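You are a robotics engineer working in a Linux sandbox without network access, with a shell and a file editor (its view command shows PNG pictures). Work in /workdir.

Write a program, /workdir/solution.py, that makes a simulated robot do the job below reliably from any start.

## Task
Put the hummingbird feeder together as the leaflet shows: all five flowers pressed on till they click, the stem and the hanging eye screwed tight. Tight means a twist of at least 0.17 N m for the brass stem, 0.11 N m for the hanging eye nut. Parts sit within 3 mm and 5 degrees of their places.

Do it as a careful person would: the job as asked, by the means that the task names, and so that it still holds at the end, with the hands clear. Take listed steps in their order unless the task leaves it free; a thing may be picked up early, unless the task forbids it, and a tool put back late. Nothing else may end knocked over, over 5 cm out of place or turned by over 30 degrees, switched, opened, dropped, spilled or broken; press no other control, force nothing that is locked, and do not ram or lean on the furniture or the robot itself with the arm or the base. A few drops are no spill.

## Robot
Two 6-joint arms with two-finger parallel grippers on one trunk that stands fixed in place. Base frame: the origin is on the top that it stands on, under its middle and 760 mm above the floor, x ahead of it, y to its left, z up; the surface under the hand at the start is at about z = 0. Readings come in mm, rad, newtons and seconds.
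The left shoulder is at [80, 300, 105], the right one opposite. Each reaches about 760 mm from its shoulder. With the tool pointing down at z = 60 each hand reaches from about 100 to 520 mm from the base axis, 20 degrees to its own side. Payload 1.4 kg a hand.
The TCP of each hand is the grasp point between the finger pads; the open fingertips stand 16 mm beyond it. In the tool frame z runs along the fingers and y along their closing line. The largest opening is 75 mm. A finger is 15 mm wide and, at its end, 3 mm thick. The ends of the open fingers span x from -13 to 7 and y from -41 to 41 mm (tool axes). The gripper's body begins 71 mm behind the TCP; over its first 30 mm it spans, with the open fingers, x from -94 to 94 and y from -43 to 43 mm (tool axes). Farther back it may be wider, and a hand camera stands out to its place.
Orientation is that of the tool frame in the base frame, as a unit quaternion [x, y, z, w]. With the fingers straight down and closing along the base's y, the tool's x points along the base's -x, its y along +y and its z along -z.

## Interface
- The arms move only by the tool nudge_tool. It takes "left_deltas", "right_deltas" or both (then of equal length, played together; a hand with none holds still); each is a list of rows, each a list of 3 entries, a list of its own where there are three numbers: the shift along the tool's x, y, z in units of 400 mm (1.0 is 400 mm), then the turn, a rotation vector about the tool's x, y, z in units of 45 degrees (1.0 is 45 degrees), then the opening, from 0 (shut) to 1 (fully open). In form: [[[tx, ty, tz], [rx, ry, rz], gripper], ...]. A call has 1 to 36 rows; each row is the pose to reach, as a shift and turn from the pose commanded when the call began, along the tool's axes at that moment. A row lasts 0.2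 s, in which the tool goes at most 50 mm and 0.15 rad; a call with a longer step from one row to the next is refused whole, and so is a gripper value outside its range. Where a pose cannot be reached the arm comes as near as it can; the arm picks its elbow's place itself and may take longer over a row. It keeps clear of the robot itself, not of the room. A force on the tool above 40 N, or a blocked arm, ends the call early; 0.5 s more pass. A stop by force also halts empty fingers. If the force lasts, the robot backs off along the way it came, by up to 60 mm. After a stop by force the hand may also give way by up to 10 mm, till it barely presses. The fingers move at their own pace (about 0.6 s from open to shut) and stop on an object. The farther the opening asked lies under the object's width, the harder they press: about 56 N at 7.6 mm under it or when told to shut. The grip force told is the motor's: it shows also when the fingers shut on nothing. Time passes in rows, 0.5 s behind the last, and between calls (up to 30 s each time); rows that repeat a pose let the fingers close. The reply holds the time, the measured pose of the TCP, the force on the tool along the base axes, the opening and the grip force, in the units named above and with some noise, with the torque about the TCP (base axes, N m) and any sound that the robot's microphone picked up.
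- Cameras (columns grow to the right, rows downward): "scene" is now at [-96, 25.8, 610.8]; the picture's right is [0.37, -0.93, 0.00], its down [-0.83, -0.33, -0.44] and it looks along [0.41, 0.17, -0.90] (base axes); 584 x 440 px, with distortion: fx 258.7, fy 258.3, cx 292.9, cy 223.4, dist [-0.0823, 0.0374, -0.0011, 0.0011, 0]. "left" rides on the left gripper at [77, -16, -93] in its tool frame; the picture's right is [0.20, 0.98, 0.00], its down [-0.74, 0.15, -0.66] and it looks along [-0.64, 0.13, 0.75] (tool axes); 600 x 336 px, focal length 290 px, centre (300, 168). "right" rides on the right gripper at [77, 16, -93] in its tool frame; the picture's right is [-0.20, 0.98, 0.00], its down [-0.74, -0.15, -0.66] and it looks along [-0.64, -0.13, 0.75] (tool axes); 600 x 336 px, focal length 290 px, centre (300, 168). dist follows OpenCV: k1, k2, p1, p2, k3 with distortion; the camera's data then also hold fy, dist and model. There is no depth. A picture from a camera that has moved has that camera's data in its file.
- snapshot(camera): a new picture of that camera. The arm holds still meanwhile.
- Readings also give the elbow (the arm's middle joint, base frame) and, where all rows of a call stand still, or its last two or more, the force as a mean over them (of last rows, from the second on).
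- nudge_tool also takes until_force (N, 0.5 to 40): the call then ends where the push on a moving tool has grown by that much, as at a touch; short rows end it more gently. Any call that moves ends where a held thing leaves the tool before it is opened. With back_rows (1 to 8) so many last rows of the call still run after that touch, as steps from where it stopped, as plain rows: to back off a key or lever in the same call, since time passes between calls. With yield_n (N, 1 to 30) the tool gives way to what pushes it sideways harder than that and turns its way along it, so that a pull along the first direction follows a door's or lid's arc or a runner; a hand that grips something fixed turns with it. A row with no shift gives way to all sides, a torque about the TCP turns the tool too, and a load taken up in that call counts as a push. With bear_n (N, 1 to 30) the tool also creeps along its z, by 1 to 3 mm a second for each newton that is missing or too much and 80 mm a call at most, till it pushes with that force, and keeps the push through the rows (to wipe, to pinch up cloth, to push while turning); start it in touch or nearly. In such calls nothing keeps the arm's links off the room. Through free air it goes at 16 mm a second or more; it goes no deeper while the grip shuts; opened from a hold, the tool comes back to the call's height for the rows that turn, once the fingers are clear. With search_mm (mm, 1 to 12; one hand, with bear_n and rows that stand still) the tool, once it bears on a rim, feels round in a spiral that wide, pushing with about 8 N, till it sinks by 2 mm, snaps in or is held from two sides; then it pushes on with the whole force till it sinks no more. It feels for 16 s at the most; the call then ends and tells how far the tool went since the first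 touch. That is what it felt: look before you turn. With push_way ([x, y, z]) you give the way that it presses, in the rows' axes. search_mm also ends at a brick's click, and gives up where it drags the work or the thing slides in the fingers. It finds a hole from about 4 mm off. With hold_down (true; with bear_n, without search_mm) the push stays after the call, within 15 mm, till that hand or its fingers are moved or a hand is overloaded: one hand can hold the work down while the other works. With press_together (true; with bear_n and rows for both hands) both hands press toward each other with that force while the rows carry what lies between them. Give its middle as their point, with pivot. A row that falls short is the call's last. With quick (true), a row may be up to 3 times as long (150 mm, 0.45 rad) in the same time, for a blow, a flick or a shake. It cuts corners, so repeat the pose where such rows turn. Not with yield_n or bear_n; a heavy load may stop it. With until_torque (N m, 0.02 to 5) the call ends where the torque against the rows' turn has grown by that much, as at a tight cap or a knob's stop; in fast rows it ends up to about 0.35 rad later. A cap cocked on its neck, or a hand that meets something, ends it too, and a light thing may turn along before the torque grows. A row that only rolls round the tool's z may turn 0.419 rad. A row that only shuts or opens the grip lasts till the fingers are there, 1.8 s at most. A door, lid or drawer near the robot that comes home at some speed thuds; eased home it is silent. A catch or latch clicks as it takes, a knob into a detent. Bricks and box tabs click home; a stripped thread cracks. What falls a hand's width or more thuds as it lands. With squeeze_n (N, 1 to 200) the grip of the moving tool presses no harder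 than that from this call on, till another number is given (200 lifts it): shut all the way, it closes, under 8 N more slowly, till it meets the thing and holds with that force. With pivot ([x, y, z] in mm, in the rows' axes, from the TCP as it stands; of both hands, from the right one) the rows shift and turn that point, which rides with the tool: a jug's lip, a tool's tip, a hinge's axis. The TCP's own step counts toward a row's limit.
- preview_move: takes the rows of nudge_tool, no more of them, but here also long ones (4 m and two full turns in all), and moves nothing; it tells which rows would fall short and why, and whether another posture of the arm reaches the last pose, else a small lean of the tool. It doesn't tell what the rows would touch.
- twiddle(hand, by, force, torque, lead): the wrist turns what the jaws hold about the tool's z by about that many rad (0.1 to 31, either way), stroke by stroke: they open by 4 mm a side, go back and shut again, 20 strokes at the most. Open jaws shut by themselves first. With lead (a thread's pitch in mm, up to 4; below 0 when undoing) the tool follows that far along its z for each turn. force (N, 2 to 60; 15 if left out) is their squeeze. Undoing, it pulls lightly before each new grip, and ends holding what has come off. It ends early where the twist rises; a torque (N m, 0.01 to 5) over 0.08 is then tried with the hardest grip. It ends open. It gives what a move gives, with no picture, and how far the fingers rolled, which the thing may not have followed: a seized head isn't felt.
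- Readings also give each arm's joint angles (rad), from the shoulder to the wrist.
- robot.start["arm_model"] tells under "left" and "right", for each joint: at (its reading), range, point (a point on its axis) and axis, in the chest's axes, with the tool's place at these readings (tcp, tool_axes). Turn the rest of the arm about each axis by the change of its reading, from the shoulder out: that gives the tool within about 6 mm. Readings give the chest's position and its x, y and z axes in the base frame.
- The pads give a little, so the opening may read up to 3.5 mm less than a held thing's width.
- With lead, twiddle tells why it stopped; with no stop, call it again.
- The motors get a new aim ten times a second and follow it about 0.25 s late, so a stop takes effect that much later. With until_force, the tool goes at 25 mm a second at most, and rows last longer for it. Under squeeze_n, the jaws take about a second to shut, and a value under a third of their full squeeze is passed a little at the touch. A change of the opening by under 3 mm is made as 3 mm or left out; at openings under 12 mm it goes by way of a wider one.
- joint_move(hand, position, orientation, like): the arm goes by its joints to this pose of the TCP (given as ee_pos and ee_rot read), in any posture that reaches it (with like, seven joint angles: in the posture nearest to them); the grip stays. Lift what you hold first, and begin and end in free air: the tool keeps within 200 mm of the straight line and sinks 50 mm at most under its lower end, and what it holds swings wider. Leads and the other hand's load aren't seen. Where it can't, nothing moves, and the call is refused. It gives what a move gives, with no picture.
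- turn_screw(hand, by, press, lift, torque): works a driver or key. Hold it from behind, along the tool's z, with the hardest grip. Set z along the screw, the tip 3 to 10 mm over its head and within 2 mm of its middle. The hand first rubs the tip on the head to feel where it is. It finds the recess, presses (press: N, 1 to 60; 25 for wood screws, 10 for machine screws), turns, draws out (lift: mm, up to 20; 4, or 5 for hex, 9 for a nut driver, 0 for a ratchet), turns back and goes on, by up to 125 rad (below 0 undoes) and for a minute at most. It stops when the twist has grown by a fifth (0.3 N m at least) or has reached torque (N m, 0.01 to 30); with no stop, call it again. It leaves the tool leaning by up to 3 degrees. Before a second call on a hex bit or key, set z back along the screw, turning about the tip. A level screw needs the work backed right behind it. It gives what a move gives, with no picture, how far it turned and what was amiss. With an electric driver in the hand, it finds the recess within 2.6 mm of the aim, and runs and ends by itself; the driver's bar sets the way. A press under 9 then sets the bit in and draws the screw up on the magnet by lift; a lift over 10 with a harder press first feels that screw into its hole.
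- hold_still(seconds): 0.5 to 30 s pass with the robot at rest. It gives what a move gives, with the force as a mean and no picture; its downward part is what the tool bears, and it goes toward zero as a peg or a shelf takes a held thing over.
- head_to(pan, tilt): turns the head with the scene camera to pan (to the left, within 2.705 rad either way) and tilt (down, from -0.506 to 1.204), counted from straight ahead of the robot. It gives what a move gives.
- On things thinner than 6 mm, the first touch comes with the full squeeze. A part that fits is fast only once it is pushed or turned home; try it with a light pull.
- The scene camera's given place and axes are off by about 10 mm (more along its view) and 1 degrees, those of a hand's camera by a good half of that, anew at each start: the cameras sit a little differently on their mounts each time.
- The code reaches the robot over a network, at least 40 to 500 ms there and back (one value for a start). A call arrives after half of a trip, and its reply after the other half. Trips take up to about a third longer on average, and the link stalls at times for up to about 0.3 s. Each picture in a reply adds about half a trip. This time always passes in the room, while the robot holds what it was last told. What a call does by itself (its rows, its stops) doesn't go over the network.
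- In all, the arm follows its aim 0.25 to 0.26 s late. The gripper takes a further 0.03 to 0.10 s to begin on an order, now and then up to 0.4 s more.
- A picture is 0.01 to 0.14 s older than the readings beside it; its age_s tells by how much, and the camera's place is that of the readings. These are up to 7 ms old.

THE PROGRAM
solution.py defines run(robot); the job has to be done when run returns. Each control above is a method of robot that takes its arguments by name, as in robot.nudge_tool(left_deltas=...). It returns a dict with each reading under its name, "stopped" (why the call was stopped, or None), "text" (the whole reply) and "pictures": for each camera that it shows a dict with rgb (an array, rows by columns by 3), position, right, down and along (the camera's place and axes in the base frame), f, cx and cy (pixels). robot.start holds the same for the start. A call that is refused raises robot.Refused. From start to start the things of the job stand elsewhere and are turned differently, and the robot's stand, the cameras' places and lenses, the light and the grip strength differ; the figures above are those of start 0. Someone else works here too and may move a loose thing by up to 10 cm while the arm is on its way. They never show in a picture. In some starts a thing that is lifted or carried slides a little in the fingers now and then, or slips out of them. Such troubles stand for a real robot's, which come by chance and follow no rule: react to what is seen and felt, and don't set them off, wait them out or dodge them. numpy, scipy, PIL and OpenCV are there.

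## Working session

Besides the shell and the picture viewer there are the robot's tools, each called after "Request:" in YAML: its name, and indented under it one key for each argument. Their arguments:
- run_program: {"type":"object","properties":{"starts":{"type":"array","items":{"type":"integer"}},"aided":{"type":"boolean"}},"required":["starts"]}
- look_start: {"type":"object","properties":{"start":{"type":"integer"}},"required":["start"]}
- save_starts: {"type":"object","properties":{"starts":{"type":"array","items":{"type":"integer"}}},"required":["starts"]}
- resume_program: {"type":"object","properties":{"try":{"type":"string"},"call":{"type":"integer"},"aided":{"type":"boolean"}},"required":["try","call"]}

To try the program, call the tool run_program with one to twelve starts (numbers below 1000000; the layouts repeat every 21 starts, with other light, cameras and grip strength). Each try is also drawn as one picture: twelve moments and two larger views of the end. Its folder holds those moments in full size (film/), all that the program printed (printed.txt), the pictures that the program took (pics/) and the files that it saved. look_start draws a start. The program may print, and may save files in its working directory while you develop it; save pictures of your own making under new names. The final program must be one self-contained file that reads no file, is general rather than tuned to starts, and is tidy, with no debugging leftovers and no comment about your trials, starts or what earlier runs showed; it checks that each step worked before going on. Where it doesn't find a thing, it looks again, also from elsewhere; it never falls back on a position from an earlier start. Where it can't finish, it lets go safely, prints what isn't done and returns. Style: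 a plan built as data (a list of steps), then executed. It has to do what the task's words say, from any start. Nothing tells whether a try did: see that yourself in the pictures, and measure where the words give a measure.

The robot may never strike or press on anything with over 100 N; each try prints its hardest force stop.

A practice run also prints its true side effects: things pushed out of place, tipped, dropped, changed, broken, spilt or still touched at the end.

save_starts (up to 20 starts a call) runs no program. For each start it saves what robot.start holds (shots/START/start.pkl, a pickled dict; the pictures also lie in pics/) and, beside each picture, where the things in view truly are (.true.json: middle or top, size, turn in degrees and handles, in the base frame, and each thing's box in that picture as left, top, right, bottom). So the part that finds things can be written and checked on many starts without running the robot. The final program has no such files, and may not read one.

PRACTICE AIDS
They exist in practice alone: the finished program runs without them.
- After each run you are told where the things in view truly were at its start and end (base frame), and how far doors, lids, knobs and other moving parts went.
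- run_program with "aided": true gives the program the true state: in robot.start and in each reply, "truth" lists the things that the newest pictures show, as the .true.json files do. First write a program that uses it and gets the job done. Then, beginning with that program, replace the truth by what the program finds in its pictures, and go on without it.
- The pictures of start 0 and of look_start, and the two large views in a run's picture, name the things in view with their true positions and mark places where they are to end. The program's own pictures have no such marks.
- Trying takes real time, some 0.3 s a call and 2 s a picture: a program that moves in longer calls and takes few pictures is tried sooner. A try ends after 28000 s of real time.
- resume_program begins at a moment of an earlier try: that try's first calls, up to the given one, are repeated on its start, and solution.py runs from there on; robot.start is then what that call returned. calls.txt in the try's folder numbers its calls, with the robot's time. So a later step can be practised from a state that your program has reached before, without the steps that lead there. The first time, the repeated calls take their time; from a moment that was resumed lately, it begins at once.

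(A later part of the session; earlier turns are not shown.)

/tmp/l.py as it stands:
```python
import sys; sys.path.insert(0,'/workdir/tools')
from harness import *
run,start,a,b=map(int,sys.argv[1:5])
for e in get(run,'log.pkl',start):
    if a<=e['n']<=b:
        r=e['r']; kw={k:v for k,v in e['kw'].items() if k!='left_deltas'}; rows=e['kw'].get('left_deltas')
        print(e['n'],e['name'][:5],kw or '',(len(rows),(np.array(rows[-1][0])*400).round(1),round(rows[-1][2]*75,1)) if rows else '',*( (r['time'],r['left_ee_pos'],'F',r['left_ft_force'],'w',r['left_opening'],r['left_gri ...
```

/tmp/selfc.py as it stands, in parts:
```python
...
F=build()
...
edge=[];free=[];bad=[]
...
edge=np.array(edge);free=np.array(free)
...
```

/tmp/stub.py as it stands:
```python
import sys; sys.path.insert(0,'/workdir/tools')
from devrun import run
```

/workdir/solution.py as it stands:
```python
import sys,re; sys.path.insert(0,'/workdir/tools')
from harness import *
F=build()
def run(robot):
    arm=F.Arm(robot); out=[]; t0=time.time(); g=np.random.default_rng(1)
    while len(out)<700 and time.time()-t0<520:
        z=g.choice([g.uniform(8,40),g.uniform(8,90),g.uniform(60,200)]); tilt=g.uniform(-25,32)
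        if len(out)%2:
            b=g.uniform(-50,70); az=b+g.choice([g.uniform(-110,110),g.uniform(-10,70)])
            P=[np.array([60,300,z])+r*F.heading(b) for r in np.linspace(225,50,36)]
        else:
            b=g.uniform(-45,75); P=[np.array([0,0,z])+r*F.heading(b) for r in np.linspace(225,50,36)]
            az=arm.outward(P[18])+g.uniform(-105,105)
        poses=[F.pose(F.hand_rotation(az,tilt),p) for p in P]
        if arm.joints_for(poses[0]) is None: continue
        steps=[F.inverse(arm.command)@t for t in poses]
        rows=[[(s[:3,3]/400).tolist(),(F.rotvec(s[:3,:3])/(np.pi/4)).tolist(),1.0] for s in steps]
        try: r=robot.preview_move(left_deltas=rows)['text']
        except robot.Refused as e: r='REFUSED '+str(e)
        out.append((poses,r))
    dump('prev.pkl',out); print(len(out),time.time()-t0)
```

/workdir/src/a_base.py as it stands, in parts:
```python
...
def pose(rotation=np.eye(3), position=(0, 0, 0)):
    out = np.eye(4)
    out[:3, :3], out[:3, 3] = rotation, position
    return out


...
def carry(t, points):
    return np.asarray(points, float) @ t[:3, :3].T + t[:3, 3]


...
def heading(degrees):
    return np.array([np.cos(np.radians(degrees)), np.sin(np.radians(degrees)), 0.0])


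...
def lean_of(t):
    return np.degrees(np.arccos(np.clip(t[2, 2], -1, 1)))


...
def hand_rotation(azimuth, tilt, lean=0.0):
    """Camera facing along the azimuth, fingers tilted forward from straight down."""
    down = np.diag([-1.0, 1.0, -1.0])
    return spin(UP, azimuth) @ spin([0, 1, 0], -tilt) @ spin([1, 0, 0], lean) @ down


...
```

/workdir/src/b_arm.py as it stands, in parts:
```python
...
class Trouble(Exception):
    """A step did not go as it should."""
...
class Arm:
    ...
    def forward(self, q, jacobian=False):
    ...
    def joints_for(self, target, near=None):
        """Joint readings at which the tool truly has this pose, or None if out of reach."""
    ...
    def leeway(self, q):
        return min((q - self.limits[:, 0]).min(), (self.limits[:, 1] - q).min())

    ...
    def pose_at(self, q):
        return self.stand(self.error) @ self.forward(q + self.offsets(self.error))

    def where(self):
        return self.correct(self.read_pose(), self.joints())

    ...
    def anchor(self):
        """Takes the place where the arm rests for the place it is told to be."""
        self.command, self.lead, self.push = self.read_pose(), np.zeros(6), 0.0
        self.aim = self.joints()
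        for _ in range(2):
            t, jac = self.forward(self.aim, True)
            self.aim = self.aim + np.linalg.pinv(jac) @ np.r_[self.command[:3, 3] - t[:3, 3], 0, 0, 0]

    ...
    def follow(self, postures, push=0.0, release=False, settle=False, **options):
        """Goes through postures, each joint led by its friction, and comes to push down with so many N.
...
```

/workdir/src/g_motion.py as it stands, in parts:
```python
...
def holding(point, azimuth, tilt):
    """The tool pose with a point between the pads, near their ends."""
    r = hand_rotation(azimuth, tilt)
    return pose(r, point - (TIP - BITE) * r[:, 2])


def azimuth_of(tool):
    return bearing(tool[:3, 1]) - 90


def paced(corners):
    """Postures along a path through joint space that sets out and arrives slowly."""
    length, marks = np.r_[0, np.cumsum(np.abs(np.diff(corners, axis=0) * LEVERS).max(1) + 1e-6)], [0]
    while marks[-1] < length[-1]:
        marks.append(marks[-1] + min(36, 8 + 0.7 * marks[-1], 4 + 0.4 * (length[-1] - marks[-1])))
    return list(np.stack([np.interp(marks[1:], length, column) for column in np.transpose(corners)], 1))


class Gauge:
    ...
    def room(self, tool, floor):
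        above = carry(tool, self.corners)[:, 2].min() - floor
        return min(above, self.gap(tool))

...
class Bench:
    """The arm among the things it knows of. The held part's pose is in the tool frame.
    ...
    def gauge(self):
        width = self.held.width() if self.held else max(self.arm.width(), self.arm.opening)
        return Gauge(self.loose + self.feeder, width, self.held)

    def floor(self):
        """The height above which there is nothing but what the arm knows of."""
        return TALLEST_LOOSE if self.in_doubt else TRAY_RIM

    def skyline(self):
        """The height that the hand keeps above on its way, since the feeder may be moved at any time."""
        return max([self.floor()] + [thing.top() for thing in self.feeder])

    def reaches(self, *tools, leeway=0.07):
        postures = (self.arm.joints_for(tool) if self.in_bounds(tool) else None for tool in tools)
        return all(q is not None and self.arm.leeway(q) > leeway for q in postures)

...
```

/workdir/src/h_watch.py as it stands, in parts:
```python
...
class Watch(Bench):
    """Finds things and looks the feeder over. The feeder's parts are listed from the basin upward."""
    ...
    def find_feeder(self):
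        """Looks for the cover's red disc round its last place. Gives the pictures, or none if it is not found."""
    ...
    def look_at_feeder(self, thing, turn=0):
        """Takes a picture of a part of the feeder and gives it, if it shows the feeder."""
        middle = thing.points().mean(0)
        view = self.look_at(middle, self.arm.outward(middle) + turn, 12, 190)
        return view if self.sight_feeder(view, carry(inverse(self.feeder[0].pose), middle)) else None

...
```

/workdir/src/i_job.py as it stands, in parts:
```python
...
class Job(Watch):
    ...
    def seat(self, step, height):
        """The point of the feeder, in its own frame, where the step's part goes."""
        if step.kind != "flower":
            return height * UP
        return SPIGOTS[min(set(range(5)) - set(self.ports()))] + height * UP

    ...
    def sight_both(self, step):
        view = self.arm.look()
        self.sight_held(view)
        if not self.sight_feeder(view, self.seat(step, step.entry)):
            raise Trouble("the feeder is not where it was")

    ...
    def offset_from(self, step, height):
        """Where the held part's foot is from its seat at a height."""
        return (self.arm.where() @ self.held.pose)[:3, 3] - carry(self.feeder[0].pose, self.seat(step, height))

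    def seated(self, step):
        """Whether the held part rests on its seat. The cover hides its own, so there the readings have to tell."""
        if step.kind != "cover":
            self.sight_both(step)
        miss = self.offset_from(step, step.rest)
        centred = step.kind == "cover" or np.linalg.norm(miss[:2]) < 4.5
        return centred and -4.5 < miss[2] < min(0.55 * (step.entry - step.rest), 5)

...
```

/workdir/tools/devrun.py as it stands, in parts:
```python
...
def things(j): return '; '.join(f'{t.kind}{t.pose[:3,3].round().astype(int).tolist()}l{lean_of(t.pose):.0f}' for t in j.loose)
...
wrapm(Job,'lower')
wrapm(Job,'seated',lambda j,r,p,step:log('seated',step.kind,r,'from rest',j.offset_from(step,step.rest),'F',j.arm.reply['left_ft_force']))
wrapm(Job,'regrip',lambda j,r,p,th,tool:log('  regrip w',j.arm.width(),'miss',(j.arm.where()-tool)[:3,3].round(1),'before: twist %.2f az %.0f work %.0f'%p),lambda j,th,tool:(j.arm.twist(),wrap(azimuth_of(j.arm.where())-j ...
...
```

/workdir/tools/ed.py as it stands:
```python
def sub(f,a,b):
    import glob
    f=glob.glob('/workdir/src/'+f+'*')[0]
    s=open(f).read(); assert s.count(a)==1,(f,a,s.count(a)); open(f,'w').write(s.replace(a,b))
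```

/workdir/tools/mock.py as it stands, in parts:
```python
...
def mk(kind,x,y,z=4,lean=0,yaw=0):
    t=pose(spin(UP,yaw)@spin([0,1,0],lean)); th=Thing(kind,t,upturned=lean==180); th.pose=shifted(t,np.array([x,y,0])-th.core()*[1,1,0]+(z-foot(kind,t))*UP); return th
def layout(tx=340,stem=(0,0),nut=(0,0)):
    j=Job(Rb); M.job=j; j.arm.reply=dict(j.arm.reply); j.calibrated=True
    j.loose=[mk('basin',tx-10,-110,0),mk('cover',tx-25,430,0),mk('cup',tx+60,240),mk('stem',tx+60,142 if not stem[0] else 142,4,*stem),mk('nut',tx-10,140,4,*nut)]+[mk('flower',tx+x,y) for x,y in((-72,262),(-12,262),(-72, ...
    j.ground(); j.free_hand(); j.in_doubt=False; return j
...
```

```bash
cd /workdir; cat > /tmp/selfr.py <<'E'
import sys; __name__='x'
exec(open('/tmp/selfc.py').read())
from collections import Counter
def model(x):
    H=np.array([x[0:4],[0,x[4],x[5],x[6]],[0,-x[4],x[5],x[6]],[0,x[7],x[8],x[9]],[0,-x[7],x[8],x[9]],[x[10],0,x[11],x[12]]])
    B=np.array([[60,300,x[13],40],[60,300-x[14],x[15],x[16]],[60,300+x[14],x[15],x[16]],[x[17],0,600,x[18]],[0,0,x[19],x[20]]])
    return H,B
def clr2(T,H,B,parts=False):
    p=np.einsum('nij,kj->nki',T[:,:3,:3],H[:,:3])+T[:,None,:3,3]
    d=p[:,:,None]-B[None,None,:,:3]; d[...,2]=np.maximum(d[...,2],0)
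    D=np.linalg.norm(d,axis=-1)-B[:,3]-H[None,:,3:4]
    return D if parts else D.min((1,2))
x0=np.array([97,-20,-93,29, 62,-54,25, 40,-7,31, -48,-71,88, 107, 66,39,23, -30,5,42,28],float)
def res2(x): 
    H,B=model(x); e=clr2(edge,H,B); return np.r_[e*np.where(e>0,1.6,0.7),np.minimum(clr2(free[::3],H,B),0)*0.4,(x-x0)/20]
r=least_squares(res2,x0,loss='soft_l1',f_scale=6,max_nfev=80)
H,B=model(r.x.round()); e=clr2(edge,H,B); D=clr2(edge,H,B,True)
print(r.cost,'rms',e.std(),'pct',np.percentile(e,[1,5,50,90,95,99,100]),'free min',np.percentile(clr2(free,H,B),[0,0.1,1]))
print(H.astype(int).tolist()); print(B.astype(int).tolist())
print(Counter(divmod(int(i),len(B)) for i in D.reshape(len(D),-1).argmin(1)))
for i in np.argsort(-e)[:10]:
    t=edge[i]; a=F.azimuth_of(t); print(round(e[i]),t[:3,3].round(),'az',round(a),'tilt',round(np.degrees(np.arcsin(t[:3,2]@F.heading(a)))),divmod(int(D[i].argmin()),len(B)))
for rr in (100,114,130,147):
  for tilt in (12,0,-12,-20):
    print(rr,tilt,[int(clr2(F.pose(F.hand_rotation(-20+az,tilt),np.array([60,300,27])+rr*F.heading(-20))[None],H,B)[0]) for az in range(-60,91,10)])
E
time python3 /tmp/selfr.py
```

```text
892 5940 64
11318.474629821472 rms 6.783433906611958 pct [-26.69 -14.61  -2.41   3.14   4.76  12.55  25.86] free min [-37.11 -28.35  -9.01]
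[[96, -19, -93, 33], [0, 58, -57, 32], [0, -58, -57, 32], [0, 38, -6, 34], [0, -38, -6, 34], [-50, 0, -70, 89]]
[[60, 300, 110, 40], [60, 234, 37, 24], [60, 366, 37, 24], [-25, 0, 600, 1], [0, 0, 46, 27]]
Counter({(1, 0): 146, (0, 0): 135, (2, 0): 98, (5, 4): 84, (3, 0): 84, (4, 4): 55, (5, 0): 45, (4, 0): 36, (0, 3): 34, (5, 3): 24, (3, 2): 23, (0, 4): 22, (2, 4): 20, (5, 1): 17, (3, 4): 11, (5, 2): 10, (0, 1): 10, (1, 2): 6, (2, 3): 6, (2, 1): 6, (3, 1): 6, (4, 1): 4, (1, 4): 3, (1, 1): 3, (4, 2): 2, (2, 2): 1, (0, 2): 1})
26 [116. 107.  92.] az -172 tilt -21 (5, 4)
24 [142. 270.  85.] az -20 tilt -25 (3, 0)
22 [157. 293.  80.] az -17 tilt -19 (0, 0)
22 [147. 268. 110.] az -20 tilt 0 (0, 0)
20 [147. 295. 112.] az -8 tilt -8 (4, 0)
18 [152. 267.  85.] az -20 tilt -12 (0, 0)
16 [147. 268.  60.] az -20 tilt -25 (0, 0)
15 [138. 349.  99.] az 13 tilt -11 (4, 0)
14 [133. 273. 110.] az -20 tilt -12 (3, 0)
12 [152. 267.  60.] az -50 tilt -25 (4, 1)
100 12 [-24, -16, -14, -32, -48, -58, -49, -33, -16, 0, -6, -16, -24, -29, -31, -28]
100 0 [-14, -6, -22, -39, -54, -62, -51, -35, -18, -2, 4, -5, -14, -22, -27, -29]
100 -12 [-3, -8, -19, -29, -35, -36, -30, -21, -9, 2, 8, 2, -3, -13, -22, -28]
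100 -20 [-2, -4, -11, -16, -19, -18, -14, -7, 1, 10, 8, 2, -2, -7, -17, -25]
114 12 [-11, -3, -12, -32, -52, -71, -53, -34, -14, 4, 5, -3, -11, -15, -17, -14]
114 0 [-1, 0, -17, -33, -48, -53, -44, -29, -13, 3, 16, 6, -1, -9, -14, -15]
114 -12 [7, 0, -10, -20, -25, -26, -21, -12, 0, 11, 21, 15, 7, -1, -9, -14]
114 -20 [10, 6, -1, -6, -8, -7, -3, 3, 11, 20, 22, 16, 10, 4, -5, -12]
130 12 [4, 10, -7, -26, -46, -57, -47, -28, -8, 7, 16, 10, 4, 0, -1, 0]
130 0 [12, 9, -7, -23, -35, -39, -32, -19, -3, 13, 30, 21, 12, 6, 1, 0]
130 -12 [22, 12, 1, -7, -12, -12, -8, 0, 11, 23, 36, 30, 22, 13, 6, 0]
130 -20 [25, 19, 12, 7, 5, 6, 9, 16, 24, 33, 37, 31, 26, 18, 9, 2]
147 12 [20, 22, 2, -16, -33, -40, -34, -18, 0, 14, 25, 27, 20, 16, 15, 17]
147 0 [29, 21, 4, -9, -19, -22, -17, -6, 8, 25, 42, 37, 29, 22, 18, 17]
147 -12 [37, 26, 16, 7, 3, 2, 6, 14, 25, 37, 49, 47, 37, 29, 22, 17]
147 -20 [39, 34, 27, 22, 20, 21, 24, 31, 38, 48, 53, 48, 42, 34, 25, 19]
real	0m2.854s
user	0m4.063s
sys	0m0.263s
```

```bash
cd /workdir; cp /tmp/stub.py solution.py; python3 - <<'E'
import sys; sys.path.insert(0,'tools')
from ed import sub
sub('b_',"FOCAL, CENTRE = 290.2, np.array([299.5, 167.5])\n","""FOCAL, CENTRE = 290.2, np.array([299.5, 167.5])
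# The robot keeps its hand, taken as balls (x, y, z, radius), off its body, taken as posts (x, y, top, radius).
HAND_BALLS = np.array([[96, -19, -93, 33], [0, 58, -57, 32], [0, -58, -57, 32],
                       [0, 38, -6, 34], [0, -38, -6, 34], [-50, 0, -70, 89]])
BODY_POSTS = np.array([[60, 300, 110, 40], [60, 234, 37, 24], [60, 366, 37, 24], [-25, 0, 600, 1], [0, 0, 46, 27]])
""")
sub('b_',"""        return min((q - self.limits[:, 0]).min(), (self.limits[:, 1] - q).min())
""","""        \"\"\"How far a posture is from the joints' ends and from meeting the body, 100 mm counting as a radian.\"\"\"
        ways = np.maximum(carry(self.forward(q), HAND_BALLS[:, :3])[:, None] - BODY_POSTS[:, :3], [-np.inf, -np.inf, 0])
        gaps = np.linalg.norm(ways, axis=-1) - BODY_POSTS[:, 3] - HAND_BALLS[:, 3:]
        return min(gaps.min() / 100, (q - self.limits[:, 0]).min(), (self.limits[:, 1] - q).min())
""")
sub('b_',"""            if self.reply["stopped"]:
                self.anchor()
                if "until_torque" in options and "torque" in self.reply["stopped"]:
                    return True
                raise Trouble(self.reply["stopped"])
""","""            stop = self.reply["stopped"] or "the arm fell short" * ("out of reach" in self.reply["text"])
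            if stop:
                self.anchor()
                if "until_torque" in options and "torque" in stop:
                    return True
                raise Trouble(stop)
""")
E
awk -F'[][]' '$2>=140 && $2<=180' runs/038_start37/dev.txt | cut -c1-170
```

```text
[144]   fit sight_feeder feeder s0.74 [189.8 -15.3   0.3] lean 0.3 yaw -67 marks d3e2e1e0 | basin[178, -18, 35]t0y-17
[144] inspect f+f+f+f-f- views 1
[144] DONE press flower 3 on till it clicks t 385.5 real 627 port[230, -13, 49]t0y-61 port[198, -64, 49]t0y-67 port[329, 243, 13]t0y-2 port[191, 33, 49]t0y-62 basin[178, 
[146]   fit pick flower s0.98 [340.5 247.1   4. ] lean 0.0 yaw -2 marks e0 | 
[151] picked flower az 9 tilt 12 w 31.0 grip [-1.5  0.   7.1]
[153]   fit sight_held flower s0.90 [146.8  13.9  76.3] lean 2.4 yaw -75 marks e0 | 
[153]   held grip [-0.   0.3  4.6] axis [-0.17  0.03 -0.98]
[153]   fit sight_feeder feeder s0.98 [192.3 -15.3   0.1] lean 0.3 yaw -67 marks d3e2e1 | basin[178, -18, 35]t0y-17
[155]   fit sight_held flower s0.96 [148.4  11.7  53.4] lean 0.5 yaw -76 marks e0 | 
[155]   held grip [0.1 0.3 4.5] axis [-0.17  0.03 -0.98]
[155]   fit sight_feeder feeder s0.93 [191.9 -15.4   0.4] lean 0.3 yaw -67 marks e2e1 | basin[178, -18, 35]t0y-17
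[157]   home miss [-0.42  0.06  0.04] bias [ 0.42 -0.51] calls 2
[159]   fit sight_held flower s0.95 [149.   11.8  48.6] lean 6.1 yaw -76 marks e0 | 
[159]   held grip [-0.5  0.4  4.9] axis [-0.29  0.04 -0.96]
[159]   fit sight_feeder feeder s0.94 [190.9 -16.    0.1] lean 0.1 yaw -75 marks e2e1 | basin[179, -17, 35]t0y-18
[159] seated flower False from rest [-2.61 -4.93  8.19] F [0.7, -1.7, 11.4]
[162]   fit sight_held flower s0.97 [148.4  11.7  48.7] lean 6.6 yaw -77 marks e0 | 
[162]   held grip [-0.5  0.4  5. ] axis [-0.29  0.04 -0.96]
[162]   fit sight_feeder feeder s0.95 [191.  -15.9   0.2] lean 0.1 yaw -75 marks e2e1 | basin[179, -17, 35]t0y-18
[162] seated flower False from rest [-3.34 -5.13  8.18] F [1.9, -2.5, 10.8]
[165]   fit sight_held flower s0.97 [147.7  11.3  48.5] lean 6.8 yaw -77 marks e0 | 
[165]   held grip [-0.5  0.5  5. ] axis [-0.29  0.04 -0.95]
[165]   fit sight_feeder feeder s0.94 [190.8 -16.1  -0.1] lean 0.1 yaw -75 marks e2e1 | basin[179, -17, 35]t0y-18
[165] seated flower False from rest [-4.04 -5.25  8.37] F [0.2, -3.6, 11.4]
[168]   fit sight_held flower s0.98 [150.2  12.2  48.1] lean 6.9 yaw -77 marks e0 | 
[168]   held grip [-0.5  0.5  5. ] axis [-0.3   0.04 -0.95]
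[168]   fit sight_feeder feeder s0.95 [190.7 -15.9   0. ] lean 0.1 yaw -75 marks e2e1 | basin[179, -17, 35]t0y-18
[168] seated flower False from rest [-1.58 -4.45  7.66] F [2.3, -3.9, 11.7]
[171]   fit sight_held flower s0.99 [149.9  12.1  48.2] lean 7.2 yaw -77 marks e0 | 
[171]   held grip [-0.5  0.4  4.9] axis [-0.3   0.04 -0.95]
[171]   fit sight_feeder feeder s0.94 [190.8 -15.9   0. ] lean 0.0 yaw -75 marks e2e1 | basin[179, -17, 35]t0y-18
[171] seated flower False from rest [-1.89 -4.41  7.74] F [1.6, -0.7, 11.4]
[173]   fit sight_held flower s0.96 [152.7  17.2  53.5] lean 0.2 yaw -77 marks e0 | 
[173]   held grip [-0.6  0.5  5.1] axis [-0.3   0.04 -0.95]
[173]   fit sight_feeder feeder s0.93 [191.4 -15.8   0.6] lean 0.1 yaw -75 marks e2e1e0 | basin[179, -17, 35]t0y-18
[176]   home miss [-0.35 -0.11  1.24] bias [0.47 0.6 ] calls 3
[178]   fit sight_held flower s0.99 [150.9  17.9  42.6] lean 0.1 yaw -77 marks e0 | 
[178]   held grip [-0.6  0.6  5.2] axis [-0.3   0.04 -0.95]
[178]   fit sight_feeder feeder s0.92 [190.9 -15.2   0.3] lean 0.1 yaw -75 marks e2e0 | basin[179, -17, 35]t0y-18
[178] seated flower True from rest [-1.23 -0.39  2.16] F [0.6, 0.2, 4.6]
```

```bash
cd /workdir; cat /tmp/s.py; python3 /tmp/l.py 38 37 143 160 60
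```

```text
import sys; sys.path.insert(0,'/workdir/tools')
from show import *
run,start=int(sys.argv[1]),int(sys.argv[2]); V=get(run,'views.pkl',start)
ns=eval(sys.argv[3]); size=int(sys.argv[4]) if len(sys.argv)>4 else 420
save('a.png',grid([showfits(byn(V,n),size=size) if byn(V,n).fits else bright(byn(V,n).rgb)[::-1,::-1] for n in ns],int(sys.argv[5]) if len(sys.argv)>5 else 3))
143 nudge  (7, array([-15.6, -32.5, -26.2]), 75.0) 385.5 [174.8, 17.6, 113.6] F [-1.0, 3.8, -2.4] w 75.0 0.1 
144 snaps {'camera': 'left'}  taken
145 nudge  (16, array([164.8, 224.8,   2.2]), 75.0) 391.2 [318.0, 248.3, 77.9] F [0.0, 0.1, 1.4] w 75.0 0.0 
146 snaps {'camera': 'left'}  taken
147 nudge  (6, array([-3. , -3.6, 38.2]), 45.0) 394.5 [326.5, 245.2, 38.8] F [-2.1, 0.4, 0.3] w 45.0 0.1 
148 nudge  (2, array([1.2, 0.1, 7.3]), 45.0) 396.0 [326.6, 245.2, 32.5] F [0.0, 0.9, 1.7] w 45.0 0.1 
149 nudge  (3, array([1.3, 0.1, 7.9]), 45.0) 397.6 [327.0, 245.1, 25.5] F [-0.1, 0.8, 2.2] w 45.0 0.1 
150 nudge {'squeeze_n': 30} (2, array([0, 0, 0]), 0.0) 399.6 [326.7, 245.4, 23.8] F [0.0, 1.6, 1.6] w 31.0 27.7 
151 nudge  (5, array([ -9.6,  -1. , -39.4]), 0.0) 401.6 [327.1, 245.7, 55.1] F [0.2, 0.0, -1.9] w 31.0 28.0 
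152 nudge  (34, array([ 176. , -226.6,  -63.6]), 0.0) 410.2 [139.1, 23.6, 97.9] F [-0.8, 1.3, -1.0] w 31.0 27.6 
153 snaps {'camera': 'left'}  taken
154 nudge  (21, array([ 0.2,  1.7, 22.6]), 0.0) 416.3 [140.4, 20.3, 75.2] F [0.0, -1.2, -0.1] w 31.0 27.6 
155 snaps {'camera': 'left'}  taken
156 nudge  (3, array([1.8, 0.2, 6. ]), 0.0) 418.7 [140.1, 20.9, 71.6] F [1.7, -4.0, 1.7] w 31.0 27.6 
157 nudge  (2, array([-5.6,  1.3, -2. ]), 0.0) 420.1 [140.2, 20.3, 71.9] F [-0.4, 2.1, -1.0] w 31.0 27.6 
158 nudge  (6, array([ 8.8, -0.9, 16.3]), 0.0) 422.3 [141.2, 19.4, 70.3] F [0.7, -1.7, 11.4] w 31.0 28.1 
159 snaps {'camera': 'left'}  taken
160 nudge  (19, array([-5.3, -0.9, -8.3]), 0.0) 428.1 [140.5, 19.0, 70.9] F [0.9, 1.2, 3.3] w 31.0 27.5 
```

```bash
cd /workdir; grep -h "seated nut\|seated stem\|tighten\|DONE screw" runs/03[3-8]_start*/dev.txt | cut -c1-120; echo; grep -h "seated cover" runs/03[3-8]_start*/dev.txt | cut -c1-100; tail -5 src/b_arm.py; grep -c HAND_BALLS src/b_arm.py
```

```text
[397] tighten True
[406] DONE screw the brass stem tight t 1031.7 real 2056 stem[189, -22, 107]t0y-102 basin[189, -22, 35]t0y124
[219] seated stem True from rest [ 0.29 -1.74  1.7 ] F [0.5, -2.9, 5.6]
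[270] tighten True
[279] DONE screw the brass stem tight t 687.5 real 1327 stem[187, -19, 107]t0y-2 basin[187, -19, 35]t0y158
[388] seated nut False from rest [0.51 0.54 3.97] F [2.6, -4.4, 6.1]
[391] seated nut False from rest [ 3.87 -0.12  3.8 ] F [3.0, -4.1, 7.8]
[394] seated nut True from rest [ 0.7  -0.43  0.  ] F [2.9, -6.4, 6.4]
[539] tighten True
[546] DONE screw the hanging eye tight t 1281.9 real 2457 nut[188, -17, 166]t0y131 walnut[298, -459, 23]t0y-150 walnut[3
[250] seated stem True from rest [ 0.53 -1.33  1.69] F [1.7, -3.9, 6.8]
[310] tighten True
[317] DONE screw the brass stem tight t 858.4 real 1815 stem[181, -16, 107]t0y-123 basin[181, -16, 35]t0y-19
[359] seated nut False from rest [-0.53  1.32  2.23] F [0.9, -2.6, 4.8]
[362] seated nut False from rest [-0.22  0.85  2.32] F [0.8, -2.6, 5.6]
[365] seated nut True from rest [ 2.41 -1.4  -1.29] F [1.1, -3.0, 3.7]
[446] tighten True
[453] DONE screw the hanging eye tight t 1231.1 real 2589 nut[182, -16, 166]t0y-37 walnut[298, -459, 23]t0y-150 walnut[3
[301] seated stem False from rest [-0.89  0.4   5.06] F [1.6, -2.4, 6.9]
[304] seated stem True from rest [ 2.07 -1.19  1.38] F [2.0, -3.0, 7.3]
[356] tighten True
[363] DONE screw the brass stem tight t 840.1 real 1576 stem[188, -18, 107]t0y-8 basin[188, -18, 35]t0y148

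[65] seated cover False from rest [-1.83 -0.86 21.53] F [1.6, -2.3, 9.3]
[67] seated cover False from rest [-0.76 -1.1  17.46] F [0.9, -3.2, 9.1]
[69] seated cover True from rest [-1.31  0.52 -0.32] F [2.1, -4.1, 6.0]
[63] seated cover False from rest [-1.11  0.08 23.  ] F [1.8, -3.3, 11.1]
[65] seated cover False from rest [-1.1  -0.11 22.97] F [1.4, -1.6, 8.9]
[67] seated cover False from rest [-1.04 -0.46 23.06] F [2.5, -4.3, 8.8]
[69] seated cover True from rest [-1.27  1.41  1.68] F [2.0, -4.8, 5.6]
[61] seated cover False from rest [-0.27  0.52 22.97] F [0.9, -3.5, 9.8]
[63] seated cover False from rest [-0.33 -0.47 22.83] F [2.0, -3.3, 10.4]
[65] seated cover True from rest [-0.43  0.28  1.44] F [1.1, -2.6, 1.7]
[64] seated cover False from rest [-0.27  0.33 21.93] F [2.0, -2.4, 10.4]
[66] seated cover False from rest [-0.07 -0.1  22.04] F [2.0, -4.0, 10.2]
[68] seated cover True from rest [-1.85  1.65  0.27] F [1.7, -2.8, 2.6]
        axes = np.array([picture["right"], picture["down"], picture["along"]]).T
        camera = pose(Rotation.from_matrix(axes).as_matrix(), picture["position"])
        return View(self, picture["rgb"], camera @ inverse(CAMERA_MOUNT))


3
```

```bash
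cd /workdir; awk -F'[][]' '$2>=375' runs/038_start40/dev.txt | cut -c1-200 | head -60
```

```text
[375]   fit sight_held cup s1.00 [180.7 -15.8 162. ] lean 0.5 yaw -57 marks  | cup[187, -18, 175]t0y-147
[375]   held grip [-2.3 -0.1  8.2] axis [-0.22  0.   -0.97]
[375]   fit sight_feeder feeder s0.66 [181.1 -16.6   1.2] lean 0.3 yaw -1 marks e0 | basin[188, -18, 35]t0y148
[378]   home miss [ 0.23  0.35 -0.51] bias [-0.14  0.54] calls 3
[383]   fit sight_held cup s0.77 [179.5 -16.  119. ] lean 0.5 yaw -57 marks  | cup[188, -17, 132]t1y-147
[383]   held grip [-2.3 -0.1  8.2] axis [-0.23  0.01 -0.97]
[383]   fit sight_feeder feeder s0.73 [179.8 -17.    0.4] lean 0.2 yaw -1 marks e0 | basin[188, -18, 35]t0y148
[383] seated cup True from rest [-0.23  0.02  1.63] F [2.1, -4.3, 5.7]
[388]   fit sight_feeder feeder s0.75 [180.3 -17.5   0.7] lean 0.1 yaw -1 marks e0 | basin[188, -18, 35]t0y148
[388]   fit at_its_height cup s0.85 [180.4 -17.5 118.2] lean 0.0 yaw -57 marks  | cup[188, -17, 132]t0y-146
[390]   fit sight_feeder feeder s0.83 [180.2 -16.5   0.5] lean 0.2 yaw -1 marks d1e2e3e1e4e0 | basin[188, -18, 35]t0y148
[390] inspect c+f+f?f?f+f?c+f+f+f+f+f+ views 2
[390] DONE slide the ant moat cup onto the stem t 892.4 real 1668 cup[188, -17, 132]t0y-146 basin[188, -18, 35]t0y148
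[390] upending (20, array([ 0.47, -0.2 , -0.86]))
[392]   fit pick nut s0.59 [315.4 134.9  16.1] lean 90.0 yaw -112 marks  | nut[305, 140, 16]t90y-114
[397] picked nut az 10 tilt 31 w 22.6 grip [-0.1  0.   9. ]
[398]   fit sight_held nut s0.77 [317.3 134.9  45.5] lean 89.6 yaw -111 marks  | nut[303, 140, 46]t90y-113
[398]   held grip [-2.9  0.7 11.4] axis [ 0.86  0.   -0.52]
[398] TROUBLE there is no free way in do>set_on>fetch>stand_up>put_down>travel | taken
[402] put_down nut [277.92 196.38  16.1 ] lean 90 tilt 1
[408]   fit sight_feeder feeder s0.91 [181.  -18.   -0.1] lean 0.1 yaw -1 marks d1e2e3e1e4e0 | basin[188, -18, 35]t0y148
[408] find_feeder 2 [181.   -18.08  -0.09]
[410]   fit sight_feeder feeder s0.78 [181.8 -17.3   0.1] lean 0.1 yaw -1 marks e0 | basin[188, -18, 35]t0y148
[410]   fit at_its_height cup s0.84 [181.9 -17.4 117.6] lean 0.0 yaw -57 marks  | cup[188, -17, 132]t0y-146
[412]   fit sight_feeder feeder s0.80 [181.1 -16.1   0.6] lean 0.2 yaw -1 marks e2e3e1e4e0 | basin[188, -18, 35]t0y148
[412] inspect c+f+f?f?f+f?c+f+f+f+f+f+ views 2
[499] survey nut[256, 209, 4]l0 real 1975
[502]   fit pick nut s0.30 [262.8 208.1   4. ] lean 0.0 yaw -29 marks  | nut[252, 213, 13]t109y-126
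[502] TROUBLE the nut is not where it was in do>set_on>fetch>pick | taken
[508]   fit sight_feeder feeder s0.90 [181.2 -17.9  -0.2] lean 0.1 yaw -1 marks d1d3e2e3e1e0e4 | basin[188, -18, 35]t0y148
[508] find_feeder 2 [181.25 -17.93  -0.17]
[510]   fit sight_feeder feeder s0.74 [181.8 -17.2   0.2] lean 0.1 yaw -1 marks e0 | basin[188, -18, 35]t0y148
[510]   fit at_its_height cup s0.83 [182.  -17.2 117.7] lean 0.0 yaw -57 marks  | cup[188, -17, 132]t0y-146
[512]   fit sight_feeder feeder s0.80 [180.8 -16.3   0.5] lean 0.2 yaw -1 marks d1e2e3e1e4 | basin[188, -18, 35]t0y148
[512] inspect c+f+f?f?f+f?c+f+f+f+f+f+ views 2
[570] survey nut[255, 208, 4]l0 real 2163
[573]   fit pick nut s0.36 [256.7 213.2   4. ] lean 0.0 yaw 86 marks  | nut[252, 213, 13]t109y-126
[573] TROUBLE the nut is not where it was in do>set_on>fetch>pick | taken
[579]   fit sight_feeder feeder s0.92 [181.2 -18.2  -0.3] lean 0.1 yaw -1 marks d1d3e2e3e1e0e4 | basin[188, -18, 35]t0y148
[579] find_feeder 2 [181.24 -18.25  -0.28]
[581]   fit sight_feeder feeder s0.79 [181.7 -16.9   0.6] lean 0.1 yaw -1 marks e0 | basin[188, -18, 35]t0y148
[581]   fit at_its_height cup s0.81 [181.8 -16.9 118.1] lean 0.0 yaw -57 marks  | cup[188, -17, 132]t0y-146
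[583]   fit sight_feeder feeder s0.78 [181.2 -16.1   0.2] lean 0.2 yaw -1 marks d1e2e3e1e4 | basin[188, -18, 35]t0y148
[583] inspect c+f+f?f?f+f?c+f+f+f+f+f+ views 2
[612] survey nut[254, 208, 4]l0 real 2275
[614]   fit pick nut s0.43 [240.9 217.7   4. ] lean 0.0 yaw 138 marks  | nut[252, 213, 13]t109y-126
[614] TROUBLE the nut is not where it was in do>set_on>fetch>pick | taken
```

```bash
cd /workdir; python3 - <<'E'
import sys; sys.path.insert(0,'tools')
from ed import sub
sub('f_','leans=(0, 90), holds=((9, 22.8),)','leans=(0, 90, 109), holds=((9, 22.8),)')
sub('i_','"nut": (0, 12, 20, 28)','"nut": (0, 12, 20, 28, 34, 39)')
sub('i_','''    def seated(self, step):
        """Whether the held part rests on its seat. The cover hides its own, so there the readings have to tell."""
        if step.kind != "cover":
            self.sight_both(step)
        miss = self.offset_from(step, step.rest)
        centred = step.kind == "cover" or np.linalg.norm(miss[:2]) < 4.5
        return centred and -4.5 < miss[2] < min(0.55 * (step.entry - step.rest), 5)
''','''    def astray(self, step):
        """Whether the held part has missed its seat. The cover hides its own, so there the readings have to tell."""
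        if step.kind != "cover":
            self.sight_both(step)
        miss = self.offset_from(step, step.rest)
        return miss[2] < -4.5 or step.kind != "cover" and np.linalg.norm(miss[:2]) > 4.5
''')
sub('i_','''            if self.seated(step):
                return True
            if self.offset_from(step, step.rest)[2] < 0:
                break
''','''            if self.astray(step):
                break
            if self.offset_from(step, step.rest)[2] < min(0.55 * (step.entry - step.rest), 5):
                return True
''')
E
sed -i "s/wrapm(Job,'seated',lambda j,r,p,step:log('seated',step.kind,r,/wrapm(Job,'astray',lambda j,r,p,step:log('seated',step.kind,'ASTRAY'*bool(r),/" tools/devrun.py; cat tools/mock.py; cat /tmp/up.py
```

```text
"""kinematic dry run: no pictures, perfect arm"""
import sys; sys.path.insert(0,'/workdir/tools')
from harness import *
F=build(); globals().update({k:v for k,v in F.__dict__.items() if not k.startswith('__')})
class Rb:
    class Refused(Exception): pass
    start=pickle.load(open('/workdir/shots/7/start.pkl','rb'))
class M: path=[]; rows=0; calls=0; width=75; job=None; ext=[]
def play(s,postures,**o):
    q=s.aim; M.rows+=len(postures); M.calls+=1
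    g=M.job.gauge()
    for p in postures:
        assert s.leeway(p)>-0.02,('limit',p)
        c=carry(s.pose_at(p),g.corners); c=c[c[:,2]<130]
        if len(c): M.ext.append(np.r_[c.min(0),c.max(0)])
    s.reply=dict(s.reply); a=np.array(s.reply['left_joint angles']); a[JOINTS]=q; s.reply['left_joint angles']=a; s.reply['left_ee_pos']=s.forward(q)[:3,3]
    return False
Arm.play=play
def grip(s,o,**k):
    s.opening=min(o,75); s.reply=dict(s.reply); s.reply['left_opening']=s.opening; M.calls+=1; return s.opening
Arm.grip=grip
def close_on(s,t): s.arm.grip(t.width()); s.arm.opening=0
Bench.close_on=close_on
class V:
    def __init__(s,a): s.t=a.where(); s.e=a.error; s.hidden=paint(hand_pieces(a.width()),Camera(np.eye(4),a.error))>0
    def tool(s): return s.t
    def camera(s): return Camera(s.t,s.e)
    solid={'red':np.ones(SIZE,bool),'yellow':np.ones(SIZE,bool)}
def look(a):
    a.reply=dict(a.reply); a.reply['left_opening']=a.opening or a.width(); M.calls+=1; return V(a)
Arm.look=look
F.refine=lambda v,k,t,r: Fit(t,1)
Bench.sight_held=lambda s,v:None
Watch.sight_feeder=lambda s,v,p:True
Watch.at_its_height=lambda s,v,t:True
Job.seated=lambda s,st:s.arm.move(shifted(s.arm.where(),5*UP)) or True
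_p=F.presence
F.presence=lambda v,t,o: None if _p(v,t,o) is None else t in M.job.feeder
def mk(kind,x,y,z=4,lean=0,yaw=0):
    t=pose(spin(UP,yaw)@spin([0,1,0],lean)); th=Thing(kind,t,upturned=lean==180); th.pose=shifted(t,np.array([x,y,0])-th.core()*[1,1,0]+(z-foot(kind,t))*UP); return th
def layout(tx=340,stem=(0,0),nut=(0,0)):
    j=Job(Rb); M.job=j; j.arm.reply=dict(j.arm.reply); j.calibrated=True
    j.loose=[mk('basin',tx-10,-110,0),mk('cover',tx-25,430,0),mk('cup',tx+60,240),mk('stem',tx+60,142 if not stem[0] else 142,4,*stem),mk('nut',tx-10,140,4,*nut)]+[mk('flower',tx+x,y) for x,y in((-72,262),(-12,262),(-72,201),(-12,201),(-70,139))]
    j.ground(); j.free_hand(); j.in_doubt=False; return j
def fake_screw(j,th,st):
    tilt=180-lean_of(j.arm.where()); a=[j.farthest_turn(th.grip()+3*UP,tilt,s)-j.arm.outward(th.grip()) for s in(1,-1)]
    print('   sweep',np.round(a),'tilt %.0f'%tilt); ax=th.grip(); o=j.arm.outward(ax)
    j.arm.move(*arc(j.arm.pose_at(j.arm.aim),o+a[1],ax),push=10); j.regrip(th,holding(ax,o+a[0],tilt))
for s in PLAN:
    if s.pitch: s.finish=fake_screw
    if s.kind=='flower': s.finish=Job.rest
if __name__=='__main__':
    for tx,move in eval(sys.argv[1]):
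        j=layout(tx); print('==',tx,move); M.ext=[]
        while j.steps_left():
            st=j.steps_left()[0]; M.rows=M.calls=0; t0=time.time()
            try:
                j.do(st)
                if st.kind=='cover' and move: j.shift_feeder(pose(position=(*move,0)))
                if st.kind in('cover','stem','cup','nut'):
                    j.in_doubt=True; F.lumps=lambda *a:[]; j.find_feeder(); j.inspect(); j.tour(); j.in_doubt=False
            except Trouble as e: print('TROUBLE',st.text,e); print([f.name for f in traceback.extract_tb(e.__traceback__)]); break
            if st.kind!='flower': print(st.kind,'rows',M.rows,'calls',M.calls,'cpu %.1f'%(time.time()-t0))
        j.withdraw(); E=np.array(M.ext); print('extent',E[:,:3].min(0),E[:,3:].max(0))
import sys; sys.path.insert(0,'/workdir/tools')
from mock import *
def desc(j,t):
    f=t[:3,2]; az=azimuth_of(t); return 'az%+4.0f tilt%+3.0f'%(wrap(az-j.arm.outward(t[:3,3])),np.degrees(np.arctan2(f@heading(az),-f[2])))
_pick=Bench.pick
def pick(s,th,tool): M.txt+=' | pick '+desc(s,tool); _pick(s,th,tool)
Bench.pick=pick
_pd=Job.put_down
def pd(s,*a):
    h=s.held; r=_pd(s,*a); t=s.arm.where(); M.txt+=' put '+desc(s,t)+' lean %.0f at %s'%(lean_of(t@h.pose),r.core()[:2].round()); return r
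Job.put_down=pd
kind,lean=sys.argv[1],float(sys.argv[2])
for tx,x,y in eval(sys.argv[3]):
  for yaw in range(0,360,45):
    j=layout(tx); 

    j.loose=[t for t in j.loose if t.kind in ('cup','nut','stem') and t.kind!=kind and (kind=='flower' or kind=='stem' and np.linalg.norm(t.core()[:2]-[x,y])>75)]+[mk(kind,x,y,4,lean,yaw)]
    j.feeder=[mk('basin',190,-25,0),mk('cover',190,-25,28)]; M.txt=''; M.ext=[]; t0=time.time()
    try: j.fetch(kind,(12,18))
    except Trouble as e: M.txt+=' TROUBLE '+str(e)
    E=np.array(M.ext or [np.zeros(6)]); print(tx,yaw,M.txt,'ext',E[:,:2].min(0).round(),E[:,3:5].max(0).round(),'%.0fs'%(time.time()-t0))
```

```bash
cd /workdir; python3 - <<'E'
import sys; sys.path.insert(0,'tools')
from ed import sub
sub('g_','''        gauge, floor = self.gauge(), floor or self.skyline()

        def clear(a, b, height, need):
            return all(gauge.room(self.arm.pose_at(q), height) > need for q in paced([a, b])[::-1])

        def lifted(q):
            need = min(MARGIN, gauge.room(self.arm.pose_at(q), TRAY_RIM)) - 3
            high = [(lift, q - lift * SHOULDER) for lift in LIFTS] + [(0.5 + lift, q - lift * ELBOW) for lift in LIFTS]
            return [(cost, up) for cost, up in high
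                    if clear(up, up, floor, MARGIN) and self.arm.leeway(up) > 0 and clear(q, up, TRAY_RIM, need)]

        for (_, up), (_, over) in sorted(product(lifted(start), lifted(end)), key=lambda p: p[0][0] + p[1][0]):
            if clear(over, up, floor, MARGIN):
                self.arm.follow(paced([start, up, over, end]), settle=settle)
                return
        raise Trouble("there is no free way")
''','''        gauge, leeway = self.gauge(), min(0.04, self.arm.leeway(start) - 0.02)

        def clear(a, b, height, need):
            return all(gauge.room(self.arm.pose_at(q), height) > need and self.arm.leeway(q) > leeway
                       for q in paced([a, b])[::-1])

        def lifted(q, height):
            need = min(MARGIN, gauge.room(self.arm.pose_at(q), TRAY_RIM)) - 3
            high = [(cost + lift, q - lift * joints) for cost, joints in WAYS_UP for lift in LIFTS]
            return [(cost, up) for cost, up in high if clear(up, up, height, MARGIN) and clear(q, up, TRAY_RIM, need)]

        for height in (floor or self.skyline(), self.floor()):
            ways = product(lifted(start, height), lifted(end, height))
            for (_, up), (_, over) in sorted(ways, key=lambda way: way[0][0] + way[1][0]):
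                if clear(over, up, height, MARGIN):
                    return self.arm.follow(paced([start, up, over, end]), settle=settle)
        raise Trouble("there is no free way")
''')
sub('g_','''LIFTS = (0,''','''WAYS_UP = ((0, SHOULDER), (0.5, ELBOW))
LIFTS = (0,''')
sub('i_','''(12, 18, 25, 30) if self.reaches(holding(point, azimuth, tilt))] or [30]''','''TILTS if self.reaches(holding(point, azimuth, tilt))] or [30]''')
sub('i_','''TURNS = sorted''','''TILTS = (12, 18, 25, 30, 0, -12)
TURNS = sorted''')
sub('i_','''            if lean_of(things[-1].pose) < 20:
                raise Trouble(f"the {kind} stands where the hand cannot take it")
''','')
E
sed -i 's/^Job.seated=.*/Job.astray=lambda s,st:s.arm.move(shifted(s.arm.where(),5*UP)) or False/' tools/mock.py
time python3 tools/mock.py "((240,None),(226,None),(254,(35,-93)),(290,(-60,20)),(340,(-30,-90)))"
```

```text
== 240 None
basin rows 74 calls 14 cpu 1.5
cover rows 346 calls 56 cpu 13.4
   sweep [ 100. -100.] tilt 12
stem rows 375 calls 60 cpu 17.9
cup rows 397 calls 64 cpu 18.7
   sweep [ 55. -55.] tilt 12
nut rows 390 calls 58 cpu 12.6
extent [  52.72 -186.26   -4.91] [426.65 517.27 130.  ]
== 226 None
basin rows 74 calls 14 cpu 1.4
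cover rows 349 calls 56 cpu 13.3
   sweep [ 100. -100.] tilt 12
stem rows 373 calls 60 cpu 18.8
cup rows 402 calls 64 cpu 19.1
   sweep [ 55. -55.] tilt 12
nut rows 390 calls 58 cpu 16.7
extent [  37.56 -186.23   -4.9 ] [424.3  517.89 130.  ]
== 254 (35, -93)
basin rows 75 calls 14 cpu 1.5
cover rows 342 calls 56 cpu 12.9
   sweep [ 60. -60.] tilt 18
stem rows 345 calls 58 cpu 15.2
cup rows 381 calls 60 cpu 15.3
   sweep [ 50. -50.] tilt 25
nut rows 364 calls 58 cpu 14.8
extent [  59.66 -202.86   -4.91] [427.   517.02 130.  ]
== 290 (-60, 20)
basin rows 75 calls 14 cpu 1.6
cover rows 344 calls 56 cpu 12.9
TROUBLE press flower 4 on till it clicks a pose is out of reach
['<module>', 'do', 'set_on', 'lower', 'move']
extent [  50.41 -185.9    -4.91] [435.14 513.76 130.  ]
== 340 (-30, -90)
basin rows 71 calls 14 cpu 1.7
cover rows 328 calls 56 cpu 12.5
   sweep [ 55. -55.] tilt 12
stem rows 333 calls 58 cpu 14.9
TROUBLE slide the ant moat cup onto the stem there is no free way
['<module>', 'find_feeder', 'look_at', 'travel']
extent [  50.75 -195.51   -4.91] [459.86 512.78 130.  ]
real	6m10.403s
user	6m52.913s
sys	0m0.490s
```

```bash
cd /workdir; cat > /tmp/t1.py <<'E'
import sys; sys.path.insert(0,'/workdir/tools')
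from mock import *
j=layout(340); j.loose=[t for t in j.loose if t.kind=='nut']
x,y=160,-115
j.feeder=[mk('basin',x,y,0),mk('cover',x,y,28),mk('stem',x,y,58),mk('cup',x,y,117.5)]
_t=Bench.travel
def tr(s,goal,*a,**k):
    t0=time.time()
    try: _t(s,goal,*a,**k); print('ok %.1f'%(time.time()-t0),s.arm.aim,s.arm.where()[:3,3])
    except Trouble:
        e=goal if goal.ndim==1 else s.arm.joints_for(goal); g=s.gauge()
        print('FAIL %.1f'%(time.time()-t0),s.arm.aim,e,s.arm.pose_at(e)[:3,3])
        for q in paced([s.arm.aim,e]): print('  ',s.arm.pose_at(q)[:3,3],round(s.arm.leeway(q),2),round(g.room(s.arm.pose_at(q),16)))
        raise
Bench.travel=tr
j.in_doubt=True; F.lumps=lambda *a:[]; Watch.sight_feeder=lambda s,v,p:False
j.look_at_feeder(j.feeder[-1]); j.find_feeder()
E
time python3 /tmp/t1.py 2>&1 | tail -40; uptime
```

```text
ok 0.3 [ 1.32  0.33  1.12  1.3   1.55 -0.  ] [150.88 -82.92 202.31]
ok 0.4 [ 1.36 -0.03  1.52  1.29  1.56  0.03] [115.75   8.56 205.29]
ok 0.3 [ 1.36 -0.03  1.52  1.29  1.56  0.03] [115.75   8.56 205.29]
ok 0.3 [ 0.87  0.09  1.52  1.35  1.06 -1.2 ] [230.38  27.05 180.07]
ok 0.3 [ 1.36 -0.03  1.52  1.29  1.56  0.03] [115.75   8.56 205.29]
ok 0.3 [ 1.32 -0.03  1.52  1.29  1.52 -0.09] [126.69  11.95 205.29]
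ok 0.3 [ 0.85  0.17  1.42  1.43  1.05 -1.32] [242.49  20.38 180.07]
ok 0.3 [ 1.41 -0.02  1.5   1.3   1.61  0.16] [105.15   4.23 205.29]
ok 0.3 [ 1.15  0.04  1.45  1.36  1.35 -0.59] [172.11  15.68 205.3 ]
 18:30:06 up 18:21,  0 users,  load average: 0.00, 0.26, 0.27
real	0m4.019s
user	0m4.170s
sys	0m0.068s
```

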